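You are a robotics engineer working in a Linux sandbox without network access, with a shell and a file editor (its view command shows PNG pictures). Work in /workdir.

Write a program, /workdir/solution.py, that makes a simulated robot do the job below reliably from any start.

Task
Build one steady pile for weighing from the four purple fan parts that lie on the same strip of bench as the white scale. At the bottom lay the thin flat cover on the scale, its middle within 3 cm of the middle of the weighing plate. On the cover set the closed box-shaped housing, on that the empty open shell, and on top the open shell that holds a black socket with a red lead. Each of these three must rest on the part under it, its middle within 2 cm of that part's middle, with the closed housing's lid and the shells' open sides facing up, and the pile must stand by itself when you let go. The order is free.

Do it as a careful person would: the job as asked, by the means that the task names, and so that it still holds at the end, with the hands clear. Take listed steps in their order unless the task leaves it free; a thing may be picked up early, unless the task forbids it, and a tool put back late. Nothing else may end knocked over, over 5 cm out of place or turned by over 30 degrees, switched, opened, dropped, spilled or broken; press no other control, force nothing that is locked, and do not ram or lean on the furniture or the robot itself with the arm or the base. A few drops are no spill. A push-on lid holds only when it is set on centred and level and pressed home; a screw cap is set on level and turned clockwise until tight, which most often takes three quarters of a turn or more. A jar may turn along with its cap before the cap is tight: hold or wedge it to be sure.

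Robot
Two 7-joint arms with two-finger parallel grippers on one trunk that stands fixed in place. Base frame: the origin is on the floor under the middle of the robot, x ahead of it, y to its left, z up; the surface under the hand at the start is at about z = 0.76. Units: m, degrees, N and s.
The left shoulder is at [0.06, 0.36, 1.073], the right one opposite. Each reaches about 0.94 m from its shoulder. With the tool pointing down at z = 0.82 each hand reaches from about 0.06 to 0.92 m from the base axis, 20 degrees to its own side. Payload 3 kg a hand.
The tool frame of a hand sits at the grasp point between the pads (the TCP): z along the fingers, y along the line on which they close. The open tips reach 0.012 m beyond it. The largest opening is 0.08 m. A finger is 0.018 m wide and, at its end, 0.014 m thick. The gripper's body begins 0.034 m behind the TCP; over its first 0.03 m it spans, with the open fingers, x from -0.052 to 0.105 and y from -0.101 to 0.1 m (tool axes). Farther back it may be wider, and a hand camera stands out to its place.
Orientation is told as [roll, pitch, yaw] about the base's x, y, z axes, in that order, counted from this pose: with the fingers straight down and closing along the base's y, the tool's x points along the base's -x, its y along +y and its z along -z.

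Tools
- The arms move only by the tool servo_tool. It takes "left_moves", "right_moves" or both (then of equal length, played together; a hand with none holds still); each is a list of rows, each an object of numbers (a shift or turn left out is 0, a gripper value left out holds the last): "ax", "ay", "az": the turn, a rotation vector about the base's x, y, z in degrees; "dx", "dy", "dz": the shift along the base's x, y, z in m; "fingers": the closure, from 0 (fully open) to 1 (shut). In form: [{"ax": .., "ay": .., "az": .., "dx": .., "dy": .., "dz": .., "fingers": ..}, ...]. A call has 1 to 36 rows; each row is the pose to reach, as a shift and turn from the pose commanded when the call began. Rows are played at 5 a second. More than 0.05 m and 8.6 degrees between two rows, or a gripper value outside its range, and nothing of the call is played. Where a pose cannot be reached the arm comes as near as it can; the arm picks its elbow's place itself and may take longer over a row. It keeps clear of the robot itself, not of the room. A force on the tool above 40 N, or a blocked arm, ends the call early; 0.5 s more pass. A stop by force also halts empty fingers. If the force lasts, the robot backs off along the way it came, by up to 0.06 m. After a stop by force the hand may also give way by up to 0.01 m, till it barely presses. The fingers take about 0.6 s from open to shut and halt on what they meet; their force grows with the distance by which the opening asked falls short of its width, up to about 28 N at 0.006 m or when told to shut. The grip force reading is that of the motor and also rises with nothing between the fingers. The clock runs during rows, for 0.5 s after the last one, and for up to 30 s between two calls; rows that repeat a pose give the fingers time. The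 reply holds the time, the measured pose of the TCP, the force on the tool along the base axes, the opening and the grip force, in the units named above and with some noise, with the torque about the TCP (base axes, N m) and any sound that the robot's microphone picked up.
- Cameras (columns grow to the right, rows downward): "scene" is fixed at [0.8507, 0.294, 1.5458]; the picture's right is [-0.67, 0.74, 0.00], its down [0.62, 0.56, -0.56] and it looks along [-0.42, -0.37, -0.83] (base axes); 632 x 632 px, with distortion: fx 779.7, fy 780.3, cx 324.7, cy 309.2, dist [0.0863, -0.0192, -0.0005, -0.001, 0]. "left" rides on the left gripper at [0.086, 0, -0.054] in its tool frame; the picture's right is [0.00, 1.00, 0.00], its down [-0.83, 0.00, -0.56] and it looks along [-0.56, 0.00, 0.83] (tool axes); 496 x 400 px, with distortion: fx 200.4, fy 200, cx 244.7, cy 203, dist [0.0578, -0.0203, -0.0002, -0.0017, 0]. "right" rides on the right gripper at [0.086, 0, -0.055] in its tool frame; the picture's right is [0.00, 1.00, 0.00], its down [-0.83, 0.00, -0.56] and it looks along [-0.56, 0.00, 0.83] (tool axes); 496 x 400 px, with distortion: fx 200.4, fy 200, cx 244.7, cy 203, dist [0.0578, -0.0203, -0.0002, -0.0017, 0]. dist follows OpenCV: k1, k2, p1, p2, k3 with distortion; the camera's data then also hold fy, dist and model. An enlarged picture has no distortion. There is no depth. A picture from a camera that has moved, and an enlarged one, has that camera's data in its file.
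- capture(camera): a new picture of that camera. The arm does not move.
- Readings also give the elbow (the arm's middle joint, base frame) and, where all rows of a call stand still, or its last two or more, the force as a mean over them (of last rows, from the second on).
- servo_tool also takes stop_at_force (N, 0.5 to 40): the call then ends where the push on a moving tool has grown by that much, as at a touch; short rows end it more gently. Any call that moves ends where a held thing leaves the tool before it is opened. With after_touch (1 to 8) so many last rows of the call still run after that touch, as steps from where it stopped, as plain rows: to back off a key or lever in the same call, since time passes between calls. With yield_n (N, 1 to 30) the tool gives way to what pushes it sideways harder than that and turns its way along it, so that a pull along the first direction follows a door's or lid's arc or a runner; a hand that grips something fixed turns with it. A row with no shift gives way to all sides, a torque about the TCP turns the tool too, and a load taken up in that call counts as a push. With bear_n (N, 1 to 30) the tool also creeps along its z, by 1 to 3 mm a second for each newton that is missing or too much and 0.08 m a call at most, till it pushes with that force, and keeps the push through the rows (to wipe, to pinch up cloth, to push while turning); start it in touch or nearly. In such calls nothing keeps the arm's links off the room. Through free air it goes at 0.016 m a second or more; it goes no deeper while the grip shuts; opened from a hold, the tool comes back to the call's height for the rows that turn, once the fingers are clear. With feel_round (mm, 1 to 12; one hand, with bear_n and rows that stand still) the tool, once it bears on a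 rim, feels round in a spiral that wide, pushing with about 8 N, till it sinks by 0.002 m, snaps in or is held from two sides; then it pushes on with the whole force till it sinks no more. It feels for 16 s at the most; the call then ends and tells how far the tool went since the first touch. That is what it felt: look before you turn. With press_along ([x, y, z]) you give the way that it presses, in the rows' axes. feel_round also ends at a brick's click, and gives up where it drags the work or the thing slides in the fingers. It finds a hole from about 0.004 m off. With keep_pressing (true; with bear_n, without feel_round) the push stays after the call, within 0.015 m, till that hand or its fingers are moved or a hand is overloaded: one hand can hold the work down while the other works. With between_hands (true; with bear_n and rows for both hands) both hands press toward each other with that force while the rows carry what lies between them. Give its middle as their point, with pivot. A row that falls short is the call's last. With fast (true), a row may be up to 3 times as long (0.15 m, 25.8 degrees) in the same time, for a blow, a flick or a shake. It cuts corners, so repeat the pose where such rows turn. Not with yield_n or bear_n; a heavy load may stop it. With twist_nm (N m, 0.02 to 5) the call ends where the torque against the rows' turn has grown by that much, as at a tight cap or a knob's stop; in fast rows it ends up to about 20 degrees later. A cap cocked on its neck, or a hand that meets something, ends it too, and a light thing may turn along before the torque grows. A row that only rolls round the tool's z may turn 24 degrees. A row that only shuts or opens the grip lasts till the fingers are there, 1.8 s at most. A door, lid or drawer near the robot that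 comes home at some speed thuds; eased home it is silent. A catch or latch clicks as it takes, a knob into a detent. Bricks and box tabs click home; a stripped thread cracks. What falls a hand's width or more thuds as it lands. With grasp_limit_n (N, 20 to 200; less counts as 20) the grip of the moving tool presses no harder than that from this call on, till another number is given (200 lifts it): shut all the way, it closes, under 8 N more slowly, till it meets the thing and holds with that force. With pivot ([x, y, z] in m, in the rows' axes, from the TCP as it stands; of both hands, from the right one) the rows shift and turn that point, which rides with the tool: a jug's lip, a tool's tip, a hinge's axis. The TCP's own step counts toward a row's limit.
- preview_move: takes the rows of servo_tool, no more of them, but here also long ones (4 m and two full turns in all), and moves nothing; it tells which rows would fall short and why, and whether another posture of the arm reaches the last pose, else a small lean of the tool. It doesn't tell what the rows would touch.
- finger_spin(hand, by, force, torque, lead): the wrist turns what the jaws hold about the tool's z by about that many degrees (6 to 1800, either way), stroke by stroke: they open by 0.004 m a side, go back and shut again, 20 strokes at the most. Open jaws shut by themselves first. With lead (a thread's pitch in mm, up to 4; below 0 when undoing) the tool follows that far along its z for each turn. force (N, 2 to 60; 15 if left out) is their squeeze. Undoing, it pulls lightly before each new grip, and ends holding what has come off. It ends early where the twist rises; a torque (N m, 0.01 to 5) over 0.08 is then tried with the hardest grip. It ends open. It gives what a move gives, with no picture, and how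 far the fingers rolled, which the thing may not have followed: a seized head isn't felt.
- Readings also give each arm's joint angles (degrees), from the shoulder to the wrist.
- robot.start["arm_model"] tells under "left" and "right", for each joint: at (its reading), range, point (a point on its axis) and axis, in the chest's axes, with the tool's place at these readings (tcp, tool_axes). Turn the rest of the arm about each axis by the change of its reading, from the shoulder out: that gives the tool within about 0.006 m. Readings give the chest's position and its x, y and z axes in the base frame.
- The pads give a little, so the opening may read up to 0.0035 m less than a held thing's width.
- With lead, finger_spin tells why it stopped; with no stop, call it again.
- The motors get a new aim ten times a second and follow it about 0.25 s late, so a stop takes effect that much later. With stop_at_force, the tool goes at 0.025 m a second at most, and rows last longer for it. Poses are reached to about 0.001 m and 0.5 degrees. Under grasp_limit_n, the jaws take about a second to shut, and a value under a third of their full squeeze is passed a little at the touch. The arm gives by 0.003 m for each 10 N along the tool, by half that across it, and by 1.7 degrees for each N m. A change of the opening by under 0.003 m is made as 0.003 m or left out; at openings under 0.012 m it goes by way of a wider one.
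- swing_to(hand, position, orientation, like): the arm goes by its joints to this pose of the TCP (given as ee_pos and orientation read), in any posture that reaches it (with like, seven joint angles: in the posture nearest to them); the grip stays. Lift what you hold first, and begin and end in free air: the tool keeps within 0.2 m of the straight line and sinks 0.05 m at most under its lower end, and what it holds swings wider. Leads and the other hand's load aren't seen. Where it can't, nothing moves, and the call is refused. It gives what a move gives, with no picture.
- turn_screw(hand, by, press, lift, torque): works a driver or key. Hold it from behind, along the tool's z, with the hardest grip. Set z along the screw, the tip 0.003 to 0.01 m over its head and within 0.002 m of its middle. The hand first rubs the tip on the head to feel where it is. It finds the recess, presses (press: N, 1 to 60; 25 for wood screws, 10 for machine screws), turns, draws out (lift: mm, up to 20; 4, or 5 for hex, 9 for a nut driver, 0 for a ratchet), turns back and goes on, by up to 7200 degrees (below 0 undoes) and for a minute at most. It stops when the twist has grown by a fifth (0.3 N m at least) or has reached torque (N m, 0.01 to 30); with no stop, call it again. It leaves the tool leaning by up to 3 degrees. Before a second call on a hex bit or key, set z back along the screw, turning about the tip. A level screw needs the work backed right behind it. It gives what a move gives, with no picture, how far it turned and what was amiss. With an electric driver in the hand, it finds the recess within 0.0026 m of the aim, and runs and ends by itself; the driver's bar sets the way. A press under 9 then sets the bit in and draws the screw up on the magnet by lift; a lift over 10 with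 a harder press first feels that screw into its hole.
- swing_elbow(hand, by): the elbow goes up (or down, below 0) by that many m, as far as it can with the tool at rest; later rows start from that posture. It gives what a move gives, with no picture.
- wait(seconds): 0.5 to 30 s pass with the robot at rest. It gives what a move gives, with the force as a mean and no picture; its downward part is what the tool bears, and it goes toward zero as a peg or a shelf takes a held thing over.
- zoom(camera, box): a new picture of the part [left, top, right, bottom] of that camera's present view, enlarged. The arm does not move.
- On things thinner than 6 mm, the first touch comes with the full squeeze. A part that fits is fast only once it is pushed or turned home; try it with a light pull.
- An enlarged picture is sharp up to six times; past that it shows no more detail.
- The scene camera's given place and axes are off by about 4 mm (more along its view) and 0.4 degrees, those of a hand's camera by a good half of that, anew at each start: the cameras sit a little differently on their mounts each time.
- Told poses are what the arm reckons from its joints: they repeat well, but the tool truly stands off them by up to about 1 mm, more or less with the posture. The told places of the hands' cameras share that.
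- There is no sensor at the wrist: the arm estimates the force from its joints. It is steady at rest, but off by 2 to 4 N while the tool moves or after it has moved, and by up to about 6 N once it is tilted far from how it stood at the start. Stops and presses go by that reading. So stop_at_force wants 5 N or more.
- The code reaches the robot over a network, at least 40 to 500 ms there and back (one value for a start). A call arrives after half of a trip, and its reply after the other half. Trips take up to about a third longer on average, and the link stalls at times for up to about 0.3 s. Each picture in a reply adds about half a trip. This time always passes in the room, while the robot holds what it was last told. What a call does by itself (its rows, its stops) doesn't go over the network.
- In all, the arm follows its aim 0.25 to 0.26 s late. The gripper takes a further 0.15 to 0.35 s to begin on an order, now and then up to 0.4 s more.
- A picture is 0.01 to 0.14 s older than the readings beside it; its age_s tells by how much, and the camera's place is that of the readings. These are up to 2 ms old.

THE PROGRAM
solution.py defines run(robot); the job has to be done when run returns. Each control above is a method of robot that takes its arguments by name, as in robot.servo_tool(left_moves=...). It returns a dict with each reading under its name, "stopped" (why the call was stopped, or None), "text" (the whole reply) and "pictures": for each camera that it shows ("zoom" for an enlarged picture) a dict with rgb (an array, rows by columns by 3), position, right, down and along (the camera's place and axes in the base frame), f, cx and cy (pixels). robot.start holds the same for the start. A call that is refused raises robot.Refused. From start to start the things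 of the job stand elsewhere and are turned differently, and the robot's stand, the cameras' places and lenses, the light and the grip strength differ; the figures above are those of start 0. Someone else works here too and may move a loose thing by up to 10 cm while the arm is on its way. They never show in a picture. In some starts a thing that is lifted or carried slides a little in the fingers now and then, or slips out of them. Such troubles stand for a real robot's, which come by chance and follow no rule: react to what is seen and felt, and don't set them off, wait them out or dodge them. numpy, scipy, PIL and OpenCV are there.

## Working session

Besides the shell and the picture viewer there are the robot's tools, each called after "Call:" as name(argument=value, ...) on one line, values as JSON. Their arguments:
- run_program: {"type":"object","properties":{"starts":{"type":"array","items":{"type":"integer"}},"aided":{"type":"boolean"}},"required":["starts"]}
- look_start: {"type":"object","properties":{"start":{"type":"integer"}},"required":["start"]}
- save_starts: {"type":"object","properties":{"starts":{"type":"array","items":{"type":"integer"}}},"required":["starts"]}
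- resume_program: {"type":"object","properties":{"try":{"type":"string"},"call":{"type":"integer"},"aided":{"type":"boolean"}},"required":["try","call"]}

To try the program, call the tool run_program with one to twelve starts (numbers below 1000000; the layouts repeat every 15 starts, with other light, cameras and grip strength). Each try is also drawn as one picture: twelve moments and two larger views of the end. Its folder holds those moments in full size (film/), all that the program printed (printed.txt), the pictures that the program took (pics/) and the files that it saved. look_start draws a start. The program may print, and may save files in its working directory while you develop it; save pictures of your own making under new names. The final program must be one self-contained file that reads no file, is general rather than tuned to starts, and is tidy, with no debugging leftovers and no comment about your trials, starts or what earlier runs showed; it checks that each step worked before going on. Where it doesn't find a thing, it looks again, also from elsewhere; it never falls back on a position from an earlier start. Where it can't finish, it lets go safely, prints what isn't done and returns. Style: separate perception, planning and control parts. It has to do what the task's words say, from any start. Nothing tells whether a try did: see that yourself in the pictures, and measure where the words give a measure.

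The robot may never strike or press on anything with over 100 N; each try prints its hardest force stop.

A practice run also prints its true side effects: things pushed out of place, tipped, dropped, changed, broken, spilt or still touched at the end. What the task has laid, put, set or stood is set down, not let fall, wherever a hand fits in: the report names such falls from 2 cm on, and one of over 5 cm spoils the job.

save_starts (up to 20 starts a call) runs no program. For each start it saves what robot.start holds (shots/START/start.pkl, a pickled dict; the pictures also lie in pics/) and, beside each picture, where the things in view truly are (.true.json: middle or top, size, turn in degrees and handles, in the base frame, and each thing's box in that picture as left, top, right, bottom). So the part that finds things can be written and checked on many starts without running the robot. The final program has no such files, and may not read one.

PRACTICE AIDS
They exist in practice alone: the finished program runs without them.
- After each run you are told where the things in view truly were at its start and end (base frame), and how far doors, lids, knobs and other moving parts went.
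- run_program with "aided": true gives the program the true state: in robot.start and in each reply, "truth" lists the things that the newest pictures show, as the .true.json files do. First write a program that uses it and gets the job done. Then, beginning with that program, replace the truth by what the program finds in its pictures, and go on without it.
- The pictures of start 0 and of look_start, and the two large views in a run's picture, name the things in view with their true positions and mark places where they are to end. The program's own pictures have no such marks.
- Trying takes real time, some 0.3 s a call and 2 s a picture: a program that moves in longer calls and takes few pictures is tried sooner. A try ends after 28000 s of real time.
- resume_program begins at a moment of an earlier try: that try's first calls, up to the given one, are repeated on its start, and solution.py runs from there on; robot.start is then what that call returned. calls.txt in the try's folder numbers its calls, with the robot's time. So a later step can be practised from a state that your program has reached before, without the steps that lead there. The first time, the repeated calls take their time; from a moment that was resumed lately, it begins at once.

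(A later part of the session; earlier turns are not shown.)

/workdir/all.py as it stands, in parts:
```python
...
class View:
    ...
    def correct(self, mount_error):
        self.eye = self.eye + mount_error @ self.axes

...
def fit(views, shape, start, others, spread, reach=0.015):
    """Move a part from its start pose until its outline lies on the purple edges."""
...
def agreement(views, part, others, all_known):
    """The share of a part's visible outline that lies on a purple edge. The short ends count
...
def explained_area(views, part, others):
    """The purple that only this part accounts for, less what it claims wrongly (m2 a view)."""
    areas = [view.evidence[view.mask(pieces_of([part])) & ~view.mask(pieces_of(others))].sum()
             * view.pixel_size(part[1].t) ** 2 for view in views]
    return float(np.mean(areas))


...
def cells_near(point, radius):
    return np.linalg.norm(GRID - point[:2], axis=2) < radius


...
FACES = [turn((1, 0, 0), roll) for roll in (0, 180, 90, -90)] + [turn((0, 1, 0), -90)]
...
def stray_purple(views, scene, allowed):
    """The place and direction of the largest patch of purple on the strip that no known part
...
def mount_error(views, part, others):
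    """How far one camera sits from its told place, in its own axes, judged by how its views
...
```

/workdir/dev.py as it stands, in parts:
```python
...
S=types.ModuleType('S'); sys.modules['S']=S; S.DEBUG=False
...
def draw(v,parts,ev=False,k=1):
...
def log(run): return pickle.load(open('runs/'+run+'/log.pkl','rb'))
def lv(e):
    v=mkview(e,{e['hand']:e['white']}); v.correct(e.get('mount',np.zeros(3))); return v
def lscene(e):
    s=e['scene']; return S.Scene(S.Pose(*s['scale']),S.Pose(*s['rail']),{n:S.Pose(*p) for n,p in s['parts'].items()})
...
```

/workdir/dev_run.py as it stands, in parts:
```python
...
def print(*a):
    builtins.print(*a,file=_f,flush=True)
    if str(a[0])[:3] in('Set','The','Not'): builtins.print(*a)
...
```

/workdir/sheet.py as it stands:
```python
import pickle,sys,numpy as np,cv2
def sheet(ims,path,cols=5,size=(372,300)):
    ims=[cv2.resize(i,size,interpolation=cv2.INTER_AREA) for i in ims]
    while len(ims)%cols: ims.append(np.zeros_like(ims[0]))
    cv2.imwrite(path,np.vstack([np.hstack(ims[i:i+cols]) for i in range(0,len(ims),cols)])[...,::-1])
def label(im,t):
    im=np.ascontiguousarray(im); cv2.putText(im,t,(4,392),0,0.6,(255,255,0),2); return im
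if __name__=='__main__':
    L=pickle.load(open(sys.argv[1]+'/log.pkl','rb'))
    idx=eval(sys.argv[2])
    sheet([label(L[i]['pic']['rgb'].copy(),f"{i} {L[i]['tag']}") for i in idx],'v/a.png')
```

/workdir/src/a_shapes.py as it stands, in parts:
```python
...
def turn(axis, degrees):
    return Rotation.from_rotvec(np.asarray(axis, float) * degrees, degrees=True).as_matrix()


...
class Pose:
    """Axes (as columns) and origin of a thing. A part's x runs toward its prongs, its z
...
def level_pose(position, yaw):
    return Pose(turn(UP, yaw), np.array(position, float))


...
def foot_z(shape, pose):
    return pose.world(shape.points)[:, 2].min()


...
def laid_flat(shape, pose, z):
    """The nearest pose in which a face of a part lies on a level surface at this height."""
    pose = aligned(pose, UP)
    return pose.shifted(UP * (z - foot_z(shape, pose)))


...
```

```bash
cd /workdir; cat src/e_plan.py src/f_hands.py
```

```text
# ======================================================================================
# Planning: what is left to do, and how a part can be taken
# ======================================================================================

SIDE = {"left": 1, "right": -1}
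SHOULDER_X, SHOULDER_Y = 0.06, 0.36
YAW_LIMIT, WRIST_END = 125, 117
BODY_ABOVE_TIPS = 0.046
HANDOVER_X, HANDOVER_Z = 0.58, 0.96     # where both arms can hold their hands level


@dataclass
class Grasp:
    """A hand's pose and opening, and the width and the place in a part of what it shuts on."""
    tool: Pose
    gap: float = 0.0
    width: float = 0.0
    place: np.ndarray = None


@dataclass
class Carry:
    """Take a part and set it down at a target."""
    name: str
    grasp: Grasp
    target: Pose


@dataclass
class Slide:
    """Press the shut finger tips on a part and draw them along. On its middle that drags the
    part; on the top edge of one that stands on a narrow face it tips it over."""
    name: str
    grasp: Grasp
    shift: np.ndarray


def hand_for(scene, point):
    return "left" if point[1] > scene.plate[1] else "right"


def pile_pose(scene, level):
    """Where the part of this level belongs. The top shell lies across the one below it, so
    that it rests on both of that one's thin walls."""
    height = SHAPES[ORDER[level]].height
    if level == 0:
        return level_pose(scene.plate + UP * height / 2, 0)
    below = scene.parts[ORDER[level - 1]]
    z = scene.plate[2] + sum(SHAPES[name].height for name in ORDER[:level]) + height / 2
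    return level_pose([*below.t[:2], z], below.yaw + (90 if level == len(ORDER) - 1 else 0))


def finished_levels(scene):
    """How many parts, from the bottom up, lie well where they belong."""
    for level, name in enumerate(ORDER):
        if name not in scene.parts:
            return level
        pose = scene.parts[name]
        miss = pose.t - pile_pose(scene, level).t
        tilt = min(pose.tilt, 180 - pose.tilt) if level == 0 else pose.tilt
        if tilt > 5 or abs(miss[2]) > 0.008 or np.hypot(*miss[:2]) > (0.011 if level else 0.018):
            return level
    return len(ORDER)


def obstacle_points(scene, without):
    """Points in everything that stands on the strip, the scale's button included."""
    half = SCALE_SIZE / 2
    button = lattice((-0.012, -0.012, 0.004), (0.012, 0.012, 0.004)) + SCALE_BUTTON
    rail = lattice((0, -0.7, RAIL_HEIGHT), (RAIL_WIDTH, 0.7, RAIL_HEIGHT))
    return np.vstack([scene.scale.world(lattice(half * (-1, -1, 1), half)),
                      scene.scale.world(button), scene.rail.world(rail),
                      *(pose.world(shape.filling) for shape, pose in scene.solids(without))])


def tip_floor(obstacles, tool, gap):
    """The least height to which the tips of a hand can be brought straight down."""
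    x, y, _ = tool.local(obstacles).T
    body = (x > -0.06) & (x < 0.118) & (np.abs(y) < 0.11)
    finger = np.interp(np.abs(y) - gap / 2, (0.017, 0.018, 0.04), (0, 0.014, 0.042), right=np.inf)
    room = np.minimum(np.where(body, BODY_ABOVE_TIPS - 0.004, np.inf),
                      np.where(np.abs(x) < 0.014, finger, np.inf))
    return max((obstacles[:, 2] - room).max(), BENCH_Z)


def inward_yaw_limit(hand, point):
    """How far a hand over a point can turn its camera toward the other arm."""
    bearing = np.arctan2(SHOULDER_Y - SIDE[hand] * point[1], point[0] - SHOULDER_X)
    return np.clip(WRIST_END - np.degrees(bearing), 181 - YAW_LIMIT, YAW_LIMIT)


def reachable_yaws(hand, point, yaw):
    """The one or two yaws in which a hand over a point closes across this direction."""
    return [way for way in (wrap(yaw), wrap(yaw + 180))
            if -YAW_LIMIT <= SIDE[hand] * way <= inward_yaw_limit(hand, point)]


def grip_sections(shape, pose):
    """The cross-sections by which a part can be held, each with a cost and the least depth
    of grip: the whole part, or else the top of one side wall of an open shell. A part that
    stands on its side is held near the top, so that the pads meet its upper wall. The pads
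    keep away from the cover's notch, in which one could be caught."""
    _, y, z = shape.size / 2
    sides = np.multiply((0.25, 1), np.copysign(y, pose.R[2, 1])) if pose.is_standing else (-y, y)
    for x in np.arange(-0.035, 0.01 if shape is COVER else 0.03, 0.01):
        section = corners((x, sides[0], -z), (x, sides[1], z))[:4]
        yield section, 0.3 * abs(x + 0.005), min(0.008 if pose.is_standing else 0.012, 1.2 * z)
    if shape is SHELL and pose.tilt < 30:
        for wall in (y, -y):
            yield corners((-0.032, 0.92 * wall, z - 0.013), (-0.032, wall, z))[:4], 0.04, 0.006


def plan_grasp(scene, name, pose, blocked=()):
    """The best grasp from above across a part: deep, near its middle, with room to spare, and
    unlike the grasps that were blocked before. None if the fingers don't fit."""
    shape = SHAPES[name]
    obstacles = obstacle_points(scene, name)
    pile_is_tall = obstacles[:, 2].max() > BENCH_Z + BODY_ABOVE_TIPS
    best, least_cost = None, np.inf
    for section, section_cost, least_depth in grip_sections(shape, pose):
        place = section.mean(axis=0)
        foot, _, lower_rim, _ = np.sort(pose.world(section)[:, 2])
        for yaw in reachable_yaws(hand_for(scene, pose.t), pose.t, pose.yaw):
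            tool = tool_pose(pose.world(place), yaw)
            width = np.ptp(tool.local(pose.world(section))[:, 1])
            camera_outward = tool.R[:, 0] @ unit(tool.t - scene.plate) > 0
            for room in (0.010, 0.006):
                gap = min(width + 2 * room, WIDEST_GAP)
                tips = max(tip_floor(obstacles, tool, gap), foot) + 0.003 * (shape is not COVER)
                cost = section_cost + (tips - foot) + (0.010 - room)
                cost += 0.002 * (camera_outward != pile_is_tall)
                cost += sum(0.02 * (old.angle_to(tool) < 45) for old in blocked
                            if np.linalg.norm((old.t - tool.t)[:2]) < 0.02)
                if lower_rim - tips >= least_depth and cost < least_cost:
                    best, least_cost = Grasp(tool.at_height(tips + TIP), gap, width, place), cost
    return best


def crowding(obstacles, shape, pose, margin=0.004):
    """How many obstacle points lie within a part's outline, higher than its foot."""
    inside = (np.abs(pose.local(obstacles)[:, :2]) < shape.size[:2] / 2 + margin).all(axis=1)
    return (inside & (obstacles[:, 2] > foot_z(shape, pose) + 0.003)).sum()


def slide_along(scene, name, point, yaw, shift, climb=0.0):
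    """A slide that presses on this point, if the hand has room for it."""
    obstacles = obstacle_points(scene, name)
    for way in reachable_yaws(hand_for(scene, scene.parts[name].t), point, yaw):
        tool = tool_pose(point + UP * TIP, way)
        if all(tip_floor(obstacles, tool.shifted(shift * share), 0.0) < point[2] + climb - 0.002
               for share in (0, 0.5, 1)):
            return Slide(name, Grasp(tool), shift)
    return None


def lies_handy(scene, name, pose):
    """Whether a level part would lie free there, well away from an edge, and could be grasped."""
    around = pose.t + corners((-0.02, -0.02, 0), (0.02, 0.02, 0))
    return (len({scene.ground_z(point) for point in around}) == 1
            and crowding(obstacle_points(scene, name), SHAPES[name], pose) == 0
            and plan_grasp(scene, name, pose) is not None)


def plan_drag(scene, name):
    """The shortest slide to where a part can be grasped. One that leans on the scale is rather
    drawn up onto it, because the fingers slip on the way down a slope."""
    shape, pose = SHAPES[name], scene.parts[name]
    if shape is SHELL and pose.tilt < 45:
        return None
    obstacles = obstacle_points(scene, name)
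    leans = aligned(pose, UP).angle_to(pose) > 5
    under = pose.world(shape.filling) if leans else [pose.t]
    flat = laid_flat(shape, pose, max(scene.ground_z(point) for point in under))
    normal = pose.R @ flat.R.T @ UP
    point = pose.t + normal * (top_z(shape, flat) - flat.t[2])
    options = []
    for heading in range(0, 360, 30):
        way, crowded, was_handy = turn(UP, heading)[:, 0], crowding(obstacles, shape, flat), False
        for distance in np.arange(0.015, 0.125, 0.015):
            end = flat.shifted(way * distance)
            before, crowded = crowded, crowding(obstacles, shape, end)
            if crowded > 1.2 * before or not scene.on_strip(end.t, 0.035):
                break
            end = laid_flat(shape, end, min(scene.ground_z(end.t), foot_z(shape, flat)))
            handy = lies_handy(scene, name, end)
            if handy and was_handy:
                climb = max(top_z(shape, end) - point[2], 0)
                if slide := slide_along(scene, name, point, pose.yaw, way * distance, climb):
                    options.append((distance + 0.2 * max(normal @ way, 0), slide))
                break
            was_handy = handy
    return min(options, key=lambda option: option[0], default=(0, None))[1]


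def plan_topple(scene, name):
    """Tip a part that stands on the bench onto its bottom, if there is room for that."""
    shape, pose = SHAPES[name], scene.parts[name]
    obstacles = obstacle_points(scene, name)
    way = -unit(pose.R[:, 2] * (1, 1, 0))
    heading, tall = np.degrees(np.arctan2(way[1], way[0])), top_z(shape, pose) - BENCH_Z
    landing = level_pose(pose.t + way * (shape.height + tall) / 2, heading + 90 * (tall < 0.07))
    landing = laid_flat(shape, landing, BENCH_Z)
    if crowding(obstacles, shape, landing) or not scene.on_strip(landing.t, 0.03):
        return None
    edge = pose.at_height(BENCH_Z + tall).t + way * (shape.height / 2 - MM)
    return slide_along(scene, name, edge, heading, way * 0.04)


def parking_pose(scene, name):
    """The nearest other place on the bench that is free: where a part has lain before, or
    right beside the scale."""
    shape, obstacles = SHAPES[name], obstacle_points(scene, name)
    beside = [level_pose(scene.plate + (0, side * 0.21, 0), 90) for side in SIDE.values()]

    def cost(pose):
        distance = np.linalg.norm(pose.t - scene.parts[name].t)
        return (10 * crowding(obstacles, shape, pose) + 5 * (distance < 0.06)
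                + 0.02 * crowding(obstacles, shape, pose, 0.025) + distance)

    z = BENCH_Z + shape.height / 2
    return min((place.at_height(z) for place in scene.free_places + beside), key=cost)


def plan_for(scene, name, target, blocked):
    """The step that brings a part toward a target, or None if it is boxed in."""
    pose = scene.parts[name]
    if pose.is_standing:
        if topple := plan_topple(scene, name):
            return topple
        target = parking_pose(scene, name)
    grasp = plan_grasp(scene, name, pose, blocked)
    return Carry(name, grasp, target) if grasp else plan_drag(scene, name)


def plan_step(scene, blocked):
    """The next step toward the finished pile, or None if there is no way on. Stray parts
    near the plate are cleared first, and so is whatever keeps the fingers from a part."""
    level = finished_levels(scene)
    strays = [name for name in ORDER[level + 1:] if scene.is_near_plate(scene.parts[name].t)]
    name = max(strays, key=lambda n: scene.parts[n].t[2]) if strays else ORDER[level]
    target = parking_pose(scene, name) if strays else pile_pose(scene, level)
    rest = set(ORDER)
    while True:
        rest.remove(name)
        hindering = [other for other in scene.above(name) if other in rest]
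        if not hindering and (step := plan_for(scene, name, target, blocked)):
            return step
        hindering = hindering or [other for other in rest if np.linalg.norm(
            (scene.parts[other].t - scene.parts[name].t)[:2]) < 0.17]
        if not hindering:
            return None
        name = max(hindering, key=lambda n: top_z(SHAPES[n], scene.parts[n]))
        target = parking_pose(scene, name)


def squared(grip, place):
    """A part's pose in the tool's axes once the fingers have shut on a place of it."""
    turned = aligned(grip, np.array([0.0, 1.0, 0.0]))
    return turned.shifted(grip.world(place) * (1, 0, 1) - turned.world(place))


def release_pose(scene, hand, now, grip, target):
    """The hand's pose that puts a held part level on the target, either end first."""
    pitch = -np.degrees(np.arctan(grip.R[2, 0] / grip.R[0, 0]))
    obstacles = obstacle_points(scene, None)
    options = []
    for yaw in reachable_yaws(hand, target.t, target.yaw):
        tool = tool_pose(np.zeros(3), yaw, pitch if abs(pitch) > 4 else 0)
        tool = tool.shifted(target.t - tool.world(grip.t))
        overlap = max(tip_floor(obstacles, tool, 0.06) + TIP - tool.t[2], 0)
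        options.append((1e4 * overlap + abs(yaw) + 0.3 * abs(yaw - tool_angles(now)[0]), tool))
    return min(options, key=lambda option: option[0])[1]


def carrying_height(scene, shape, grip, tool):
    """High enough to clear everything even if the part slides down to the finger tips."""
    hang = tool.t[2] - foot_z(shape, tool @ grip)
    return obstacle_points(scene, None)[:, 2].max() + hang + shape.height + 0.006


def handover_poses(scene, giver, grip):
    """The poses of a giving and a taking hand that face each other beside the scale. The taker
    grips the same two sides, a little more than a finger's width along the part."""
    side, y = SIDE[giver], scene.plate[1] + (0.15 if scene.plate[1] < 0.05 else -0.15)
    giving = tool_pose([min(scene.plate[0], HANDOVER_X), y, HANDOVER_Z], side * 90, -90)
    place = giving.world((np.copysign(0.027, grip.t[0]), 0, grip.t[2] + 0.002))
    return giving, tool_pose(place, -side * 90, -90)


# ======================================================================================
# Control: moving the hands, and the steps of the job
# ======================================================================================

VIEW_DISTANCE = 0.26
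TRAVEL_Z = 0.92     # an empty hand at this height passes over the whole pile


class Setback(Exception):
    """A step did not go as planned. The next round starts from a new survey."""


def finger_row(gap):
    return {"fingers": float(np.clip(1 - gap / WIDEST_GAP, 0, 1))}


class Hands:
    """The two arms and their cameras, moved from pose to pose."""

    def __init__(self, robot):
        self.robot = robot
        self.state = robot.start
        self.mount_error = {hand: np.zeros(3) for hand in SIDE}
        self.white, self.focus = {}, {}
        for hand in SIDE:
            picture = robot.start["pictures"][hand]
            ahead = np.add(picture["position"], np.multiply(picture["along"], VIEW_DISTANCE))
            self.white[hand] = white_point(picture)
            self.focus[hand] = self.pose(hand).local(ahead)

    def pose(self, hand):
        angles = self.state[f"{hand}_orientation"]
        return Pose(Rotation.from_euler("xyz", angles, degrees=True).as_matrix() @ TOOL_DOWN,
                    np.array(self.state[f"{hand}_ee_pos"], float))

    def gap(self, hand):
        return self.state[f"{hand}_finger_gap"]

    def look(self, hand, enlarged=False):
        if enlarged:
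            lens = self.robot.start["pictures"][hand]
            box = [round(lens[centre] + sign * reach * lens["f"])
                   for sign in (-1, 1) for centre, reach in (("cx", 0.5), ("cy", 0.4))]
            picture = self.robot.zoom(camera=hand, box=box)["pictures"]["zoom"]
        else:
            picture = self.robot.capture(camera=hand)["pictures"][hand]
        hiding = [self.pose(hand).world(piece) for piece in gripper_outline(self.gap(hand))]
        view = View(picture, self.white[hand], hiding)
        view.correct(self.mount_error[hand])
        return view

    def viewpoint(self, hand, place, yaw):
        """The pose from which a hand's camera has a place in the middle of its picture."""
        return tool_pose(place - tool_pose(np.zeros(3), yaw).world(self.focus[hand]), yaw)

    def _row(self, hand, goal, gap):
        now = self.pose(hand)
        spin = Rotation.from_matrix(goal.R @ now.R.T).as_rotvec(degrees=True)
        row = dict(zip(("dx", "dy", "dz", "ax", "ay", "az"), np.r_[goal.t - now.t, spin].tolist()))
        return row if gap is None else row | finger_row(gap)

    def try_move(self, goals, stride=0.04, gap=None, **options):
        """Move hands in straight lines, never turning through yaw 180. Returns why the move
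        was stopped, or None."""
        ends = {hand: [np.r_[pose.t, tool_angles(pose)] for pose in (self.pose(hand), goal)]
                for hand, goal in goals.items()}
        count = 1 + int(max(max(np.linalg.norm(b[:3] - a[:3]) / stride,
                                np.linalg.norm(b[3:] - a[3:]) / 7.5) for a, b in ends.values()))
        shares = np.r_[np.linspace(0, 1, count + 1)[1:], 1]
        for batch in np.array_split(shares, 1 + count // 22):
            moves = {f"{hand}_moves": [self._row(hand, tool_pose(way[:3], *way[3:]), gap)
                                       for way in a + np.outer(batch, b - a)]
                     for hand, (a, b) in ends.items()}
            self.state = self.robot.servo_tool(**moves, **options)
            if self.state["stopped"]:
                return self.state["stopped"]
        return None

    def move_toward(self, goals, stride=0.04, gap=None):
        """A move in free air that may fall short."""
        if stopped := self.try_move(goals, stride, gap):
            raise Setback(f"a move was stopped: {stopped}")

    def move(self, goals, stride=0.04, gap=None):
        self.move_toward(goals, stride, gap)
        for hand, goal in goals.items():
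            now = self.pose(hand)
            if np.linalg.norm(now.t - goal.t) > 0.006 or now.angle_to(goal) > 4:
                if DEBUG: print('   short', now.t, tool_angles(now), tool_angles(goal), self.state['left_elbow'], self.state['right_elbow'])
                raise Setback(f"the {hand} hand could not reach {np.round(goal.t, 3)}")

    def rise(self, hand, z):
        if self.pose(hand).t[2] < z - 0.002:
            self.move({hand: self.pose(hand).at_height(z)}, stride=0.025)

    def lower(self, hand, z):
        """Go down to this height, or till the hand or its load touches. A stop counts as a
        touch only if a second try gets no deeper. Returns whether it touched."""
        last = np.inf
        for _ in range(5):
            stopped = self.try_move({hand: self.pose(hand).at_height(z)}, 0.003, stop_at_force=5)
            now = self.pose(hand).t[2]
            if not stopped:
                return False
            if "left the tool" in stopped:
                raise Setback("the part slipped out of the fingers")
            if last - now < 0.0015:
                break
            last = now
        return True

    def restore_posture(self, hand):
        """Swing back an arm whose shoulder has wound up or whose elbow has wandered inward."""
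        shoulder, elbow = self.state[f"{hand}_joint angles"][0], self.state[f"{hand}_elbow"]
        if abs(shoulder) > 90 or abs(elbow[1]) < 0.22:
            with suppress(self.robot.Refused):
                self.state = self.robot.swing_to(
                    hand=hand, position=self.state[f"{hand}_ee_pos"],
                    orientation=self.state[f"{hand}_orientation"],
                    like=self.robot.start[f"{hand}_joint angles"])
            if DEBUG: print('   posture', hand, shoulder, elbow, self.state[f"{hand}_joint angles"])

    def set_gap(self, hand, gap):
        self.state = self.robot.servo_tool(**{f"{hand}_moves": [finger_row(gap)] * 2})
```

```bash
cd /workdir; cat src/g_job.py; cat dev_run.py
```

```text
LOOKOUTS = ({}, dict(aside=0.3, back=0.0, z=1.08), dict(aside=0.2, back=-0.03, z=1.0, yaw=-70),
            dict(aside=0.2, back=0.1, z=1.12, yaw=30))
OUT_OF_THE_WAY = dict(aside=0.33, z=1.05, yaw=-30)
MOST_INSPECTIONS = 7
MOST_ROUNDS = 30
MOST_SETBACKS_IN_A_ROW = 8


def other_hand(hand):
    return "right" if hand == "left" else "left"


class Surveyor:
    """Takes the hands' cameras round the bench and keeps the scene up to date."""

    def __init__(self, hands):
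        self.hands = hands
        self.scene = None
        self.calibrated = set()

    def lookout(self, hand, aside=0.17, back=0.03, z=0.99, yaw=0):
        middle = self.scene.plate if self.scene else WORKSPACE_MIDDLE
        return tool_pose([middle[0] - back, middle[1] + SIDE[hand] * aside, z], SIDE[hand] * yaw)

    def go_over(self, hand, pose):
        """Bring an empty hand to a pose at travelling height, with the other out of the way."""
        other = other_hand(hand)
        for each in SIDE:
            self.hands.rise(each, TRAVEL_Z)
        self.hands.move_toward({other: self.lookout(other, **OUT_OF_THE_WAY),
                                hand: pose.at_height(max(pose.t[2], TRAVEL_Z))})

    def overview(self, **place):
        for hand in SIDE:
            self.hands.rise(hand, TRAVEL_Z)
        self.hands.move_toward({hand: self.lookout(hand, **place) for hand in SIDE}, gap=WIDEST_GAP)
        for hand in SIDE:
            self.hands.restore_posture(hand)
        return [self.hands.look(hand) for hand in SIDE]

    def survey(self):
        """Find all four parts. What is not where it was is searched for, from further
        lookouts if need be."""
        for place in LOOKOUTS:
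            views = self.overview(**place)
            scale = find_scale(views, self.scene)
            rail = self.scene.rail if self.scene else find_rail(views)
            if scale is None or rail is None:
                missing = ["scale"]
                continue
            self.scene = self.scene or Scene(scale, rail)
            follow(views, self.scene, scale)
            self.search(views)
            if self.scene.missing == ["cover"] and place:
                infer_hidden_cover(self.scene)
            missing = self.scene.missing
            if not missing:
                return self.scene
        raise Setback("could not find the " + " and the ".join(missing))

    def search(self, views):
        """Inspect the purple patches that no known part accounts for, the largest first."""
        allowed = np.ones(GRID.shape[:2], bool)
        for _ in range(MOST_INSPECTIONS):
            patch = self.scene.missing and stray_purple(views, self.scene, allowed)
            if not patch:
                return
            if not self.inspect(patch.t):
                allowed &= ~cells_near(patch.t, 0.06)

    def inspect(self, spot):
        """Look at a spot closely from three sides and add the part there to the scene."""
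        hands, scene = self.hands, self.scene
        hand, views = hand_for(scene, spot), []
        for yaw in (-95, 0, min(95, inward_yaw_limit(hand, spot) - 8)):
            self.go_over(hand, hands.viewpoint(hand, spot, yaw * SIDE[hand]))
            views.append(hands.look(hand, enlarged=True))
        if hand not in self.calibrated and not scene.is_near_plate(spot):
            self.calibrate(hand, views, spot)
        name, pose = identify(views, scene, spot)
        pose = pose and confirm(views, scene, name, pose)
        if DEBUG: print('   found', name, pose and pose.t, hands.mount_error[hand] * 1000)
        if pose is None:
            return False
        if pose.tilt < 1 and not scene.is_near_plate(pose.t) and scene.on_strip(pose.t, 0.075):
            scene.free_places.append(pose)
        scene.parts[name] = pose
        return True

    def calibrate(self, hand, views, spot):
        """Learn where a camera truly sits from a part that lay still through all its views."""
        for _ in range(2):
            name, pose = identify(views, self.scene, spot)
            if pose is None or not all(confirm([view], self.scene, name, pose) for view in views):
                return
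            part = SHAPES[name], laid_flat(SHAPES[name], pose, BENCH_Z)
            error = mount_error(views, part, self.scene.solids())
            self.hands.mount_error[hand] += error
            for view in views:
                view.correct(error)
        self.calibrated.add(hand)

    def check(self, hand, name):
        """See from close by that a part is still there. Returns its refined pose."""
        expected = self.scene.parts[name]
        pose = confirm([self.hands.look(hand)], self.scene, name, expected)
        if pose and np.linalg.norm(pose.t - expected.t) < 0.01 and pose.angle_to(expected) < 15:
            return pose
        del self.scene.parts[name]
        raise Setback(f"the {name} is not where it was")


class Job:
    """Carries out the planned steps, one a round."""

    def __init__(self, robot):
        self.hands = Hands(robot)
        self.eyes = Surveyor(self.hands)
        self.blocked = []
        self.gripping = {}      # by hand, the width of what it has shut on

    @property
    def scene(self):
        return self.eyes.scene

    def do_round(self):
        """Survey the bench and take one step. Returns whether the pile stands finished."""
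        scene = self.eyes.survey()
        if finished_levels(scene) == len(ORDER):
            return True
        step = plan_step(scene, self.blocked)
        if step is None:
            raise Setback("the next part cannot be taken where it lies")
        hand = hand_for(scene, scene.parts[step.name].t)
        if DEBUG: print(round(self.hands.state['time']), type(step).__name__, step.name, scene.parts[step.name].t, round(scene.parts[step.name].tilt), round(scene.parts[step.name].yaw), tool_angles(step.grasp.tool)[0].round(), step.grasp.tool.t, round(float(step.grasp.gap), 3), '->', step.target.t if isinstance(step, Carry) else step.shift)
        if isinstance(step, Carry):
            self.carry(hand, step)
        else:
            self.slide(hand, step)
        return False

    def approach(self, hand, name, grasp):
        """Come down to just above a part and see that it is still there."""
        self.hands.set_gap(hand, grasp.gap)
        self.eyes.go_over(hand, grasp.tool)
        above = max(top_z(SHAPES[name], self.scene.parts[name]) + TIP + 0.012, grasp.tool.t[2])
        self.hands.move({hand: grasp.tool.at_height(min(above + 0.04, TRAVEL_Z))}, stride=0.025)
        if self.hands.lower(hand, above):
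            self.blocked.append(grasp.tool)
            raise Setback(f"something is in the way above the {name}")
        self.scene.parts[name] = self.eyes.check(hand, name)

    def pick(self, hand, name, grasp):
        """Grip a part. Returns its pose in the tool's axes."""
        hands, shape, parts = self.hands, SHAPES[name], self.scene.parts
        on_part = parts[name].inverse() @ grasp.tool
        self.approach(hand, name, grasp)
        tool = parts[name] @ on_part
        tool = tool_pose([*tool.t[:2], grasp.tool.t[2]], tool_angles(tool)[0])
        hands.move({hand: tool.at_height(hands.pose(hand).t[2])})
        # The thin cover needs the tips right at the surface, so they feel for it.
        if hands.lower(hand, tool.t[2] - 0.007 * (shape is COVER)):
            if hands.pose(hand).t[2] > tool.t[2] + min(0.008, shape.height / 2):
                self.blocked.append(tool)
                raise Setback(f"the fingers did not get down beside the {name}")
            hands.move({hand: hands.pose(hand).shifted(UP * 1.1 * MM)})
        self.eyes.check(hand, name)
        tool = hands.pose(hand)
        grip = tool.inverse() @ parts.pop(name)
        if DEBUG: print('   grip at', tool.t, grip.t * 1000)
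        if not self.shut(hand, grasp.width):
            self.blocked.append(tool)
            raise Setback(f"the grip on the {name} failed")
        return squared(grip, grasp.place)

    def shut(self, hand, width):
        self.gripping[hand] = width
        self.hands.set_gap(hand, 0)
        return self.holds(hand)

    def holds(self, hand):
        width = self.gripping[hand]
        return 0.6 * width - 0.004 < self.hands.gap(hand) < width + 0.004

    def let_go(self, hand):
        self.hands.set_gap(hand, max(self.hands.gap(hand) + 0.018, 0.03))
        del self.gripping[hand]

    def move_load(self, hand, name, tool):
        try:
            self.hands.move({hand: tool}, stride=0.02)
        finally:
            if not self.holds(hand):
                raise Setback(f"the {name} slipped out of the fingers")

    def carry(self, hand, step):
        """The part is lowered till it is felt to rest, wherever it has slid in the fingers."""
        hands, scene, name = self.hands, self.scene, step.name
        grip = self.pick(hand, name, step.grasp)
        tool = hands.pose(hand)
        self.move_load(hand, name, tool.at_height(carrying_height(scene, SHAPES[name], grip, tool)))
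        if grip.R[2, 2] > 0.7 and name != "cover":
            hand, grip = self.turn_over(hand, name, grip)
        tool = hands.pose(hand)
        goal = release_pose(scene, hand, tool, grip, step.target)
        self.move_load(hand, name, goal.at_height(tool.t[2]))
        if not hands.lower(hand, goal.t[2] - 0.012):
            raise Setback(f"nothing is under the {name}")
        if not self.holds(hand):
            raise Setback(f"the {name} slipped out of the fingers")
        laid = hands.pose(hand) @ grip
        if DEBUG: print('   laid', (laid.t - step.target.t) * 1000)
        self.let_go(hand)
        scene.parts[name] = laid_flat(SHAPES[name], laid, foot_z(SHAPES[name], step.target))

    def turn_over(self, giver, name, grip):
        """Pass an upside-down part to the other hand, which takes it from the opposite face."""
        hands, taker = self.hands, other_hand(giver)
        giving, taking = handover_poses(self.scene, giver, grip)
        width, waiting = self.gripping[giver], taking.shifted(-0.07 * taking.R[:, 2])
        self.move_load(giver, name, hands.pose(giver).at_height(giving.t[2]))
        hands.move({taker: self.eyes.lookout(taker, aside=0.45, yaw=90)}, gap=width + 0.022)
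        self.move_load(giver, name, upright(giving))
        self.move_load(giver, name, giving)
        free = taker
        try:
            hands.move({taker: Pose(taking.R, hands.pose(taker).t)})
            hands.move({taker: waiting})
            hands.move({taker: taking}, stride=0.008)
            if self.shut(taker, width):
                free = giver
            self.let_go(free)
        finally:
            hands.move({free: hands.pose(free).shifted(-0.07 * hands.pose(free).R[:, 2])})
            hands.move({free: self.eyes.lookout(free, aside=0.45, yaw=90)})
        if free == taker:
            raise Setback(f"the {name} could not be passed from hand to hand")
        self.move_load(taker, name, upright(taking))
        return taker, taking.inverse() @ giving @ grip

    def slide(self, hand, step):
        hands, tool = self.hands, step.grasp.tool
        on_part = self.scene.parts[step.name].inverse() @ tool
        self.approach(hand, step.name, step.grasp)
        place = (self.scene.parts.pop(step.name) @ on_part).t
        hands.move({hand: Pose(tool.R, place).at_height(hands.pose(hand).t[2])})
        if not hands.lower(hand, tool.t[2] - 0.008):
            raise Setback(f"the fingers missed the {step.name}")
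        hands.try_move({hand: hands.pose(hand).shifted(step.shift)}, stride=0.003, bear_n=6)

    def empty_hands(self):
        """After a setback, set down whatever is still between the fingers."""
        hands = self.hands
        for hand in list(self.gripping):
            with suppress(Setback):
                hands.set_gap(hand, 0)
                if hands.gap(hand) > self.gripping[hand] / 2 - 0.004:
                    hands.move({hand: upright(hands.pose(hand))})
                    hands.lower(hand, BENCH_Z + TIP)
            self.let_go(hand)

    def give_up(self):
        """Let go safely, and tell what is left to do."""
        with suppress(Setback, self.hands.robot.Refused):
            self.empty_hands()
            for hand in SIDE:
                self.hands.rise(hand, TRAVEL_Z)
        left = ORDER[finished_levels(self.scene):] if self.scene else ORDER
        print("Not done: " + (", ".join(f"laying the {name}" for name in left) or "the last check"))


def run(robot):
    job = Job(robot)
    setbacks_in_a_row = 0
    for _ in range(MOST_ROUNDS):
        try:
            job.empty_hands()
            if job.do_round():
                print("The pile stands on the scale.")
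                return
            setbacks_in_a_row = 0
        except (Setback, robot.Refused) as setback:
            print(f"Setback: {setback}")
            setbacks_in_a_row += 1
            if setbacks_in_a_row == MOST_SETBACKS_IN_A_ROW:
                break
    job.give_up()

import pickle
LOG=[]
_look=Hands.look
def _logged(self,hand,enlarged=False):
    class R:
        def __init__(s,r): s.r=r; s.start=r.start
        def capture(s,**k): s.rep=s.r.capture(**k); return s.rep
        def zoom(s,**k): s.rep=s.r.zoom(**k); return s.rep
    real=self.robot; self.robot=r=R(real)
    try: v=_look(self,hand,enlarged)
    finally: self.robot=real
    import inspect as I
    LOG.append(dict(tag='/'.join(f.function for f in I.stack(0)[1:4] if f.function[0]!='<'),hand=hand,pic=r.rep['pictures']['zoom' if enlarged else hand],white=self.white[hand],mount=self.mount_error[hand].copy(),
        truth=r.rep.get('truth'),read={k:x for k,x in self.state.items() if k.startswith(hand) or k=='time'},
        scene=None if JOB.scene is None else dict(scale=(JOB.scene.scale.R,JOB.scene.scale.t),rail=(JOB.scene.rail.R,JOB.scene.rail.t),parts={n:(p.R,p.t) for n,p in JOB.scene.parts.items()})))
    return v
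Hands.look=_logged
_init=Job.__init__
def _jinit(self,robot):
    global JOB; JOB=self; _init(self,robot)
Job.__init__=_jinit
np.set_printoptions(precision=3,suppress=True,linewidth=160)
_run=run
def run(robot):
    try: _run(robot)
    finally: pickle.dump(LOG,open('log.pkl','wb'))
import builtins
_f=open('dbg.txt','w')
def print(*a):
    builtins.print(*a,file=_f,flush=True)
    if str(a[0])[:3] in('Set','The','Not'): builtins.print(*a)
class _Rob:
    def __init__(s,r):
        s.r=r; s.start=dict(r.start); s.Refused=r.Refused; s.f=open('moves.txt','w')
        if not all(h in s.start.get('pictures',{}) for h in SIDE):
            s.start['pictures']={h:r.capture(camera=h)['pictures'][h] for h in SIDE}
    def __getattr__(s,n): return getattr(s.r,n)
    def servo_tool(s,**k):
        rep=s.r.servo_tool(**k)
        for h in SIDE:
            if h+'_moves' in k: builtins.print(round(rep['time'],1),h[0],len(k[h+'_moves']),rep[h+'_ee_pos'],rep[h+'_force'],rep[h+'_finger_gap'],rep[h+'_grasp_force'],np.round(rep[h+'_joint angles']).astype(int),(rep['stopped'] or '')[:110],file=s.f,flush=True)
        return rep
_run2=run
def run(robot): _run2(_Rob(robot))
```

```bash
cd /workdir; cat > t11.py <<'E'
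from dev import *
L=log('026_start29')
for i,e in enumerate(L[:22]): print(i,e['tag'],e['hand'])
for t in L[3]['truth']: print(t['name'],np.round(t['centre'],3),t.get('yaw'),t.get('size'))
ims=[]
for i in (0,1,2,3,4,5,6):
    e=L[i]; v=lv(e) if 'white' in e else None
    ims.append(e['pic']['rgb']); ims.append(draw(v,[],ev=True))
sheet(ims,'v/a.png',4,400)
E
python t11.py
```

```text
0 overview/survey/do_round left
1 overview/survey/do_round right
2 inspect/search/survey right
3 inspect/search/survey right
4 inspect/search/survey right
5 inspect/search/survey left
6 inspect/search/survey left
7 inspect/search/survey left
8 inspect/search/survey right
9 inspect/search/survey right
10 inspect/search/survey right
11 inspect/search/survey left
12 inspect/search/survey left
13 inspect/search/survey left
14 overview/survey/do_round left
15 overview/survey/do_round right
16 inspect/search/survey left
17 inspect/search/survey left
18 inspect/search/survey left
19 overview/survey/do_round left
20 overview/survey/do_round right
21 overview/survey/do_round left
fan cover [0.5 0.2 0.8] 90.0 [0.102, 0.044, 0.006]Traceback (most recent call last):
  File "/workdir/t11.py", line 4, in <module>
    for t in L[3]['truth']: print(t['name'],np.round(t['centre'],3),t.get('yaw'),t.get('size'))
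                                                     ~^^^^^^^^^^
KeyError: 'centre'
```

```bash
cd /workdir; cat > t11.py <<'E'
from dev import *
L=log('026_start29')
np.set_printoptions(precision=3)
for k in (0,1):
  for t in L[k]['truth']:
    if 'fan' in t['name'] or 'scale' in t['name']: print(t['name'],t.get('centre'),t.get('yaw'),t.get('size'))
ims=[]
for i in (0,1,2,3,4,5,6,7):
    e=L[i]; v=lv(e) if 'white' in e else None
    ims.append(e['pic']['rgb']); ims.append(draw(v,[],ev=True))
print(L[0]['white'],L[1]['white'])
sheet(ims,'v/a.png',4,400)
E
python t11.py
```

```text
fan cover [0.506, 0.179, 0.763] 90.0 [0.102, 0.044, 0.006]
kitchen scale pan None 90.0 [0.146, 0.14]
closed fan shell [0.635, -0.22, 0.774] 90.0 [0.105, 0.044, 0.027]
fan shell [0.635, 0.12, 0.774] 90.0 [0.105, 0.044, 0.027]
fan cover [0.635, -0.222, 0.79] 90.0 [0.102, 0.044, 0.006]
wired fan shell [0.535, -0.31, 0.774] 90.0 [0.105, 0.044, 0.027]
kitchen scale [0.58, -0.05, 0.769] 90.0 [0.17, 0.22, 0.018]
kitchen scale tare button [0.666, 0.005, 0.779] None None
fan cover [0.506, 0.179, 0.763] 90.0 [0.102, 0.044, 0.006]
kitchen scale pan None 90.0 [0.146, 0.14]
closed fan shell [0.635, -0.22, 0.774] 90.0 [0.105, 0.044, 0.027]
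fan shell [0.635, 0.12, 0.774] 90.0 [0.105, 0.044, 0.027]
fan cover [0.635, -0.222, 0.79] 90.0 [0.102, 0.044, 0.006]
wired fan shell [0.535, -0.31, 0.774] 90.0 [0.105, 0.044, 0.027]
kitchen scale [0.58, -0.05, 0.769] 90.0 [0.17, 0.22, 0.018]
kitchen scale tare button [0.666, 0.005, 0.779] None None
[ 0.026 -0.015] [ 0.017 -0.038]Traceback (most recent call last):
  File "/workdir/t11.py", line 12, in <module>
    sheet(ims,'v/a.png',4,400)
    ~~~~~^^^^^^^^^^^^^^^^^^^^^
  File "/workdir/sheet.py", line 3, in sheet
    ims=[cv2.resize(i,size,interpolation=cv2.INTER_AREA) for i in ims]
         ~~~~~~~~~~^^^^^^^^^^^^^^^^^^^^^^^^^^^^^^^^^^^^^
cv2.error: OpenCV(4.12.0) :-1: error: (-5:Bad argument) in function 'resize'
> Overload resolution failed:
>  - Can't parse 'dsize'. Input argument doesn't provide sequence protocol
>  - Can't parse 'dsize'. Input argument doesn't provide sequence protocol
```

View /workdir/v/a.png

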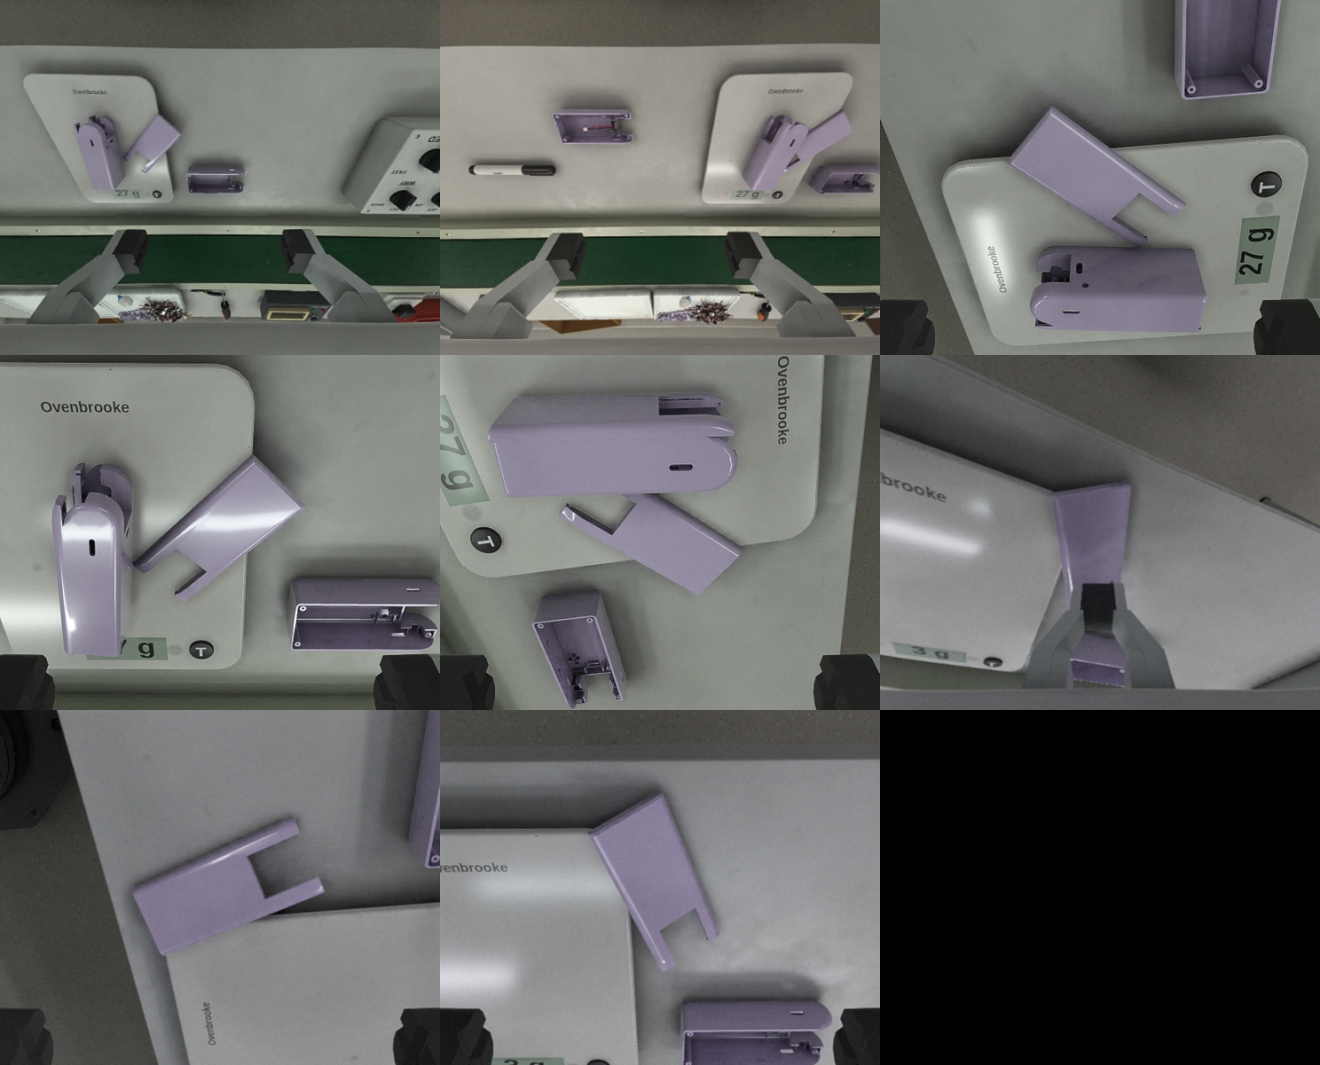

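```bash
cd /workdir; sed -i "s/sheet(ims,'v\/a.png',4,400)/sheet(ims,'v\/a.png',4,(400,323))/" t11.py; python t11.py | tail -1
```

```text
[ 0.026 -0.015] [ 0.017 -0.038]
```

View /workdir/v/a.png

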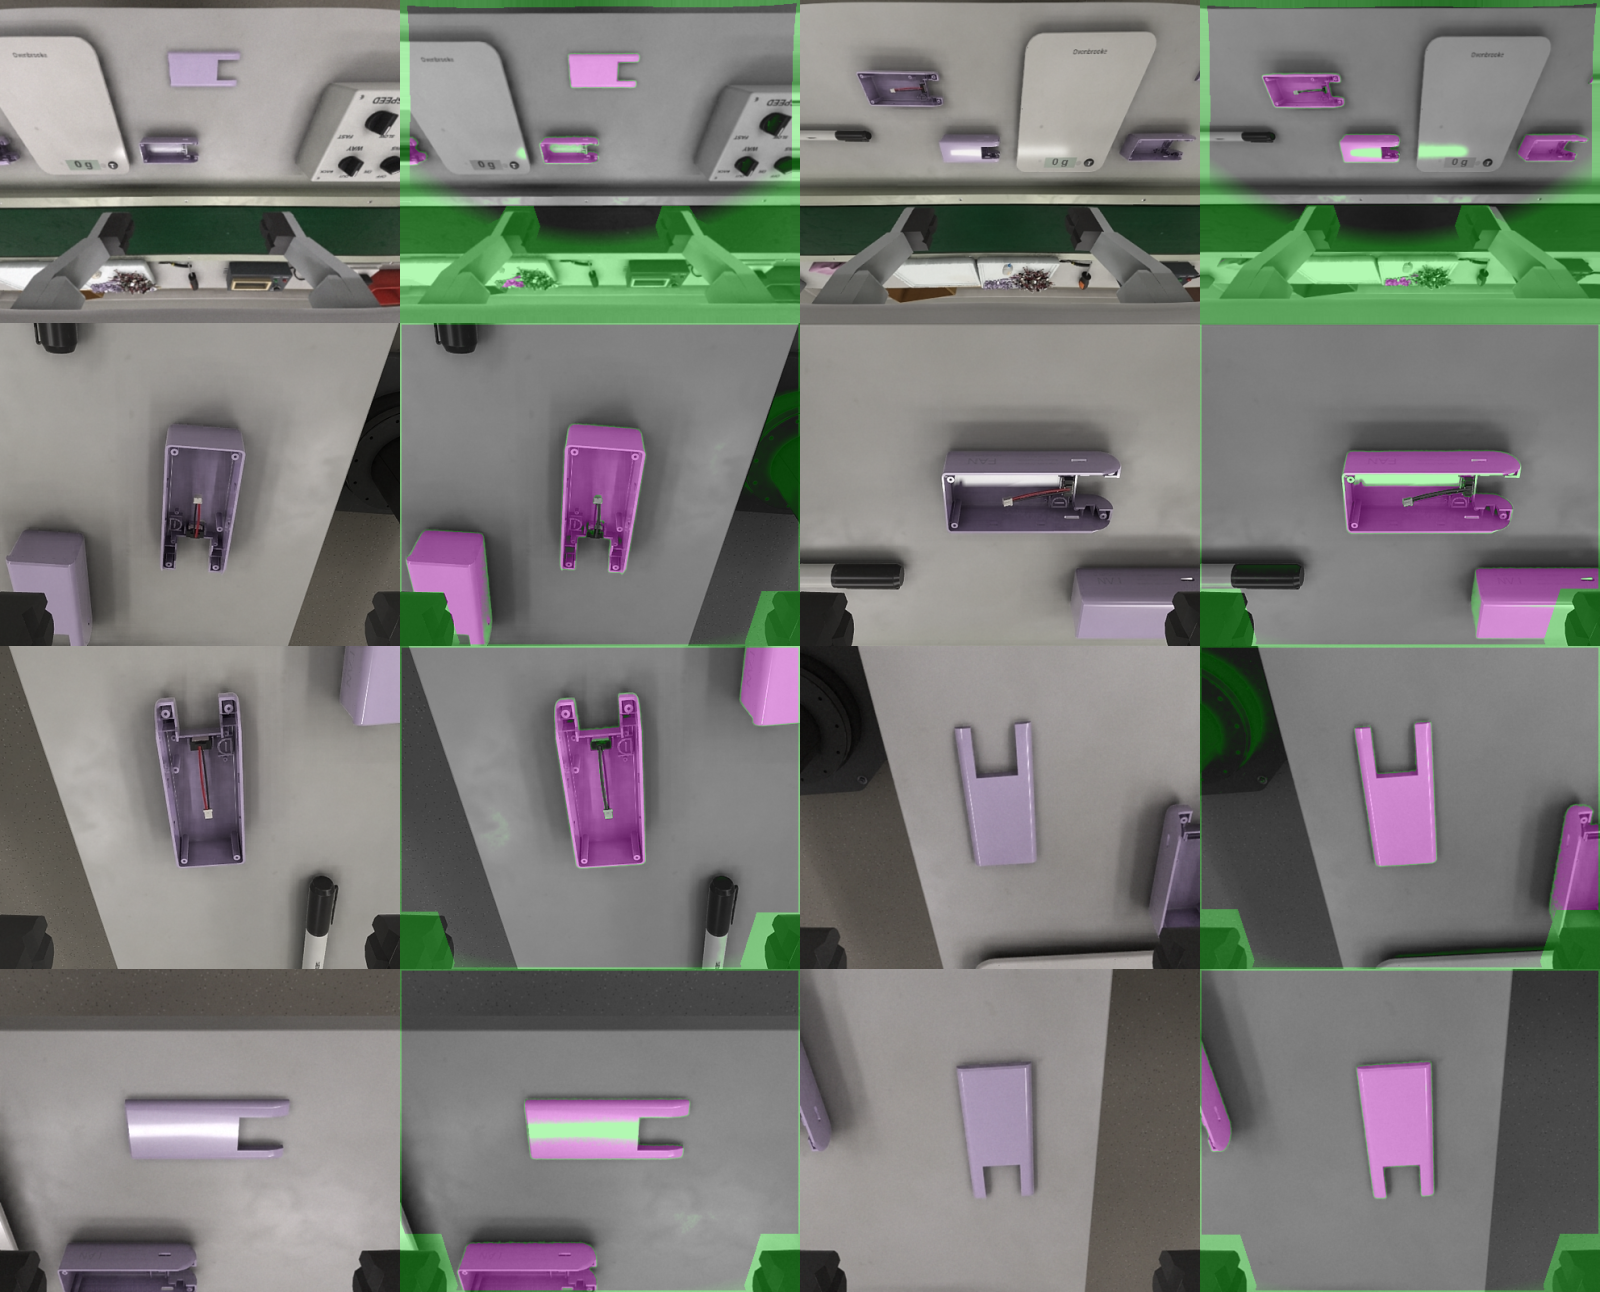

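```bash
cd /workdir; cat > t12.py <<'E'
from dev import *
np.set_printoptions(precision=1)
L=log('026_start29')
views=[lv(L[i]) for i in (2,3,4)]; sc=lscene(L[2])
patch=S.stray_purple(views,sc,S.cells_near(np.array([0.535,-0.31,0.77]),0.1)); print(patch.t*1000,patch.yaw)
shape=S.SHELL
for face in S.FACES[:2]:
  for yaw in (0,180):
    st=S.Pose(S.turn(S.UP,patch.yaw+yaw)@face,patch.t); st=S.laid_flat(shape,st,0.76)
    st=S.fit(views,shape,st,[],S.RESTING,reach=0.025)
    p=S.fit(views,shape,st,[],S.TUMBLED)
    print(st.t*1000,round(st.yaw),p.t*1000,round(p.tilt,1),round(p.yaw),'foot',round((S.foot_z(shape,p)-0.76)*1000,1),round(S.explained_area(views,(shape,p),[])*1e4,1), round(S.agreement(views,(shape,p),[],False),2))
T=S.level_pose([0.535,-0.31,0.7735],90)
for v in views: print('single',(S.fit([v],shape,T,[],S.LEVEL).t-T.t)*1000)
print(S.mount_error(views,(shape,T),[])*1000)
views=[lv(L[i]) for i in (8,9,10)]
for v in views: v.correct(-L[8]['mount'])
T=S.level_pose([0.635,-0.22,0.7765],90)
print(S.mount_error(views,(S.HOUSING,T),[])*1000)
E
python t12.py; grep -h "^   found" runs/02[3-6]*/dbg.txt | sed 's/.*\] \[/[/;s/.*None \[/[/' | sort | uniq | head -80
```

```text
[ 535. -320.  763.] -89.99999999999999
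[ 534.5 -309.8  773.5] -94 [ 534.5 -309.8  768.5] 5.1 -93 foot -9.5 27.1 0.75
[ 532.1 -307.2  773.4] 90 [ 535.3 -308.7  766.6] 2.8 89 foot -8.9 35.7 0.94
[ 534.2 -310.1  773.5] -94 [ 534.3 -310.   769.2] 175.4 -93 foot -8.6 26.8 0.78
[ 534.4 -308.3  773.5] 86 [ 535.3 -309.2  767.7] 175.4 88 foot -9.2 34.2 0.88
single [-1.7 -7.3  1.2]
single [-4.3  2.2 -0.4]
single [3.1 5.5 1.4]
[-2.6  4.5  3.9]
[-2.3  3.8  4.6]
[ 0.045  1.776 -3.416]
[ 0.28  -2.368  6.916]
[ 0.49  -0.442  1.727]
[ 1.    -3.578 -1.032]
[ 1.224  0.127 -1.647]
[ 1.306 -1.437  5.739]
[ 1.396 -1.341  5.631]
[ 2.034  0.767 -4.66 ]
[ 2.174  0.712 -4.67 ]
[-0.12  -1.829  4.049]
[-0.454  2.687  1.113]
[-0.479 -0.284 -3.208]
[-0.529 -2.154  3.901]
[-0.647  2.541 -1.943]
[-0.93   1.111  2.414]
[-1.008  3.497  3.108]
[-1.052  3.2    3.169]
[-1.058 -3.404  1.928]
[-1.334 -2.035  5.735]
[-2.807  0.205  3.16 ]
[-3.19   0.653  0.127]
[-3.708 -0.976 24.199]
[0. 0. 0.]
[0.941 0.006 3.582]
[0.965 0.216 3.519]
[1.881 0.36  0.273]
[3.071 0.343 2.677]
```

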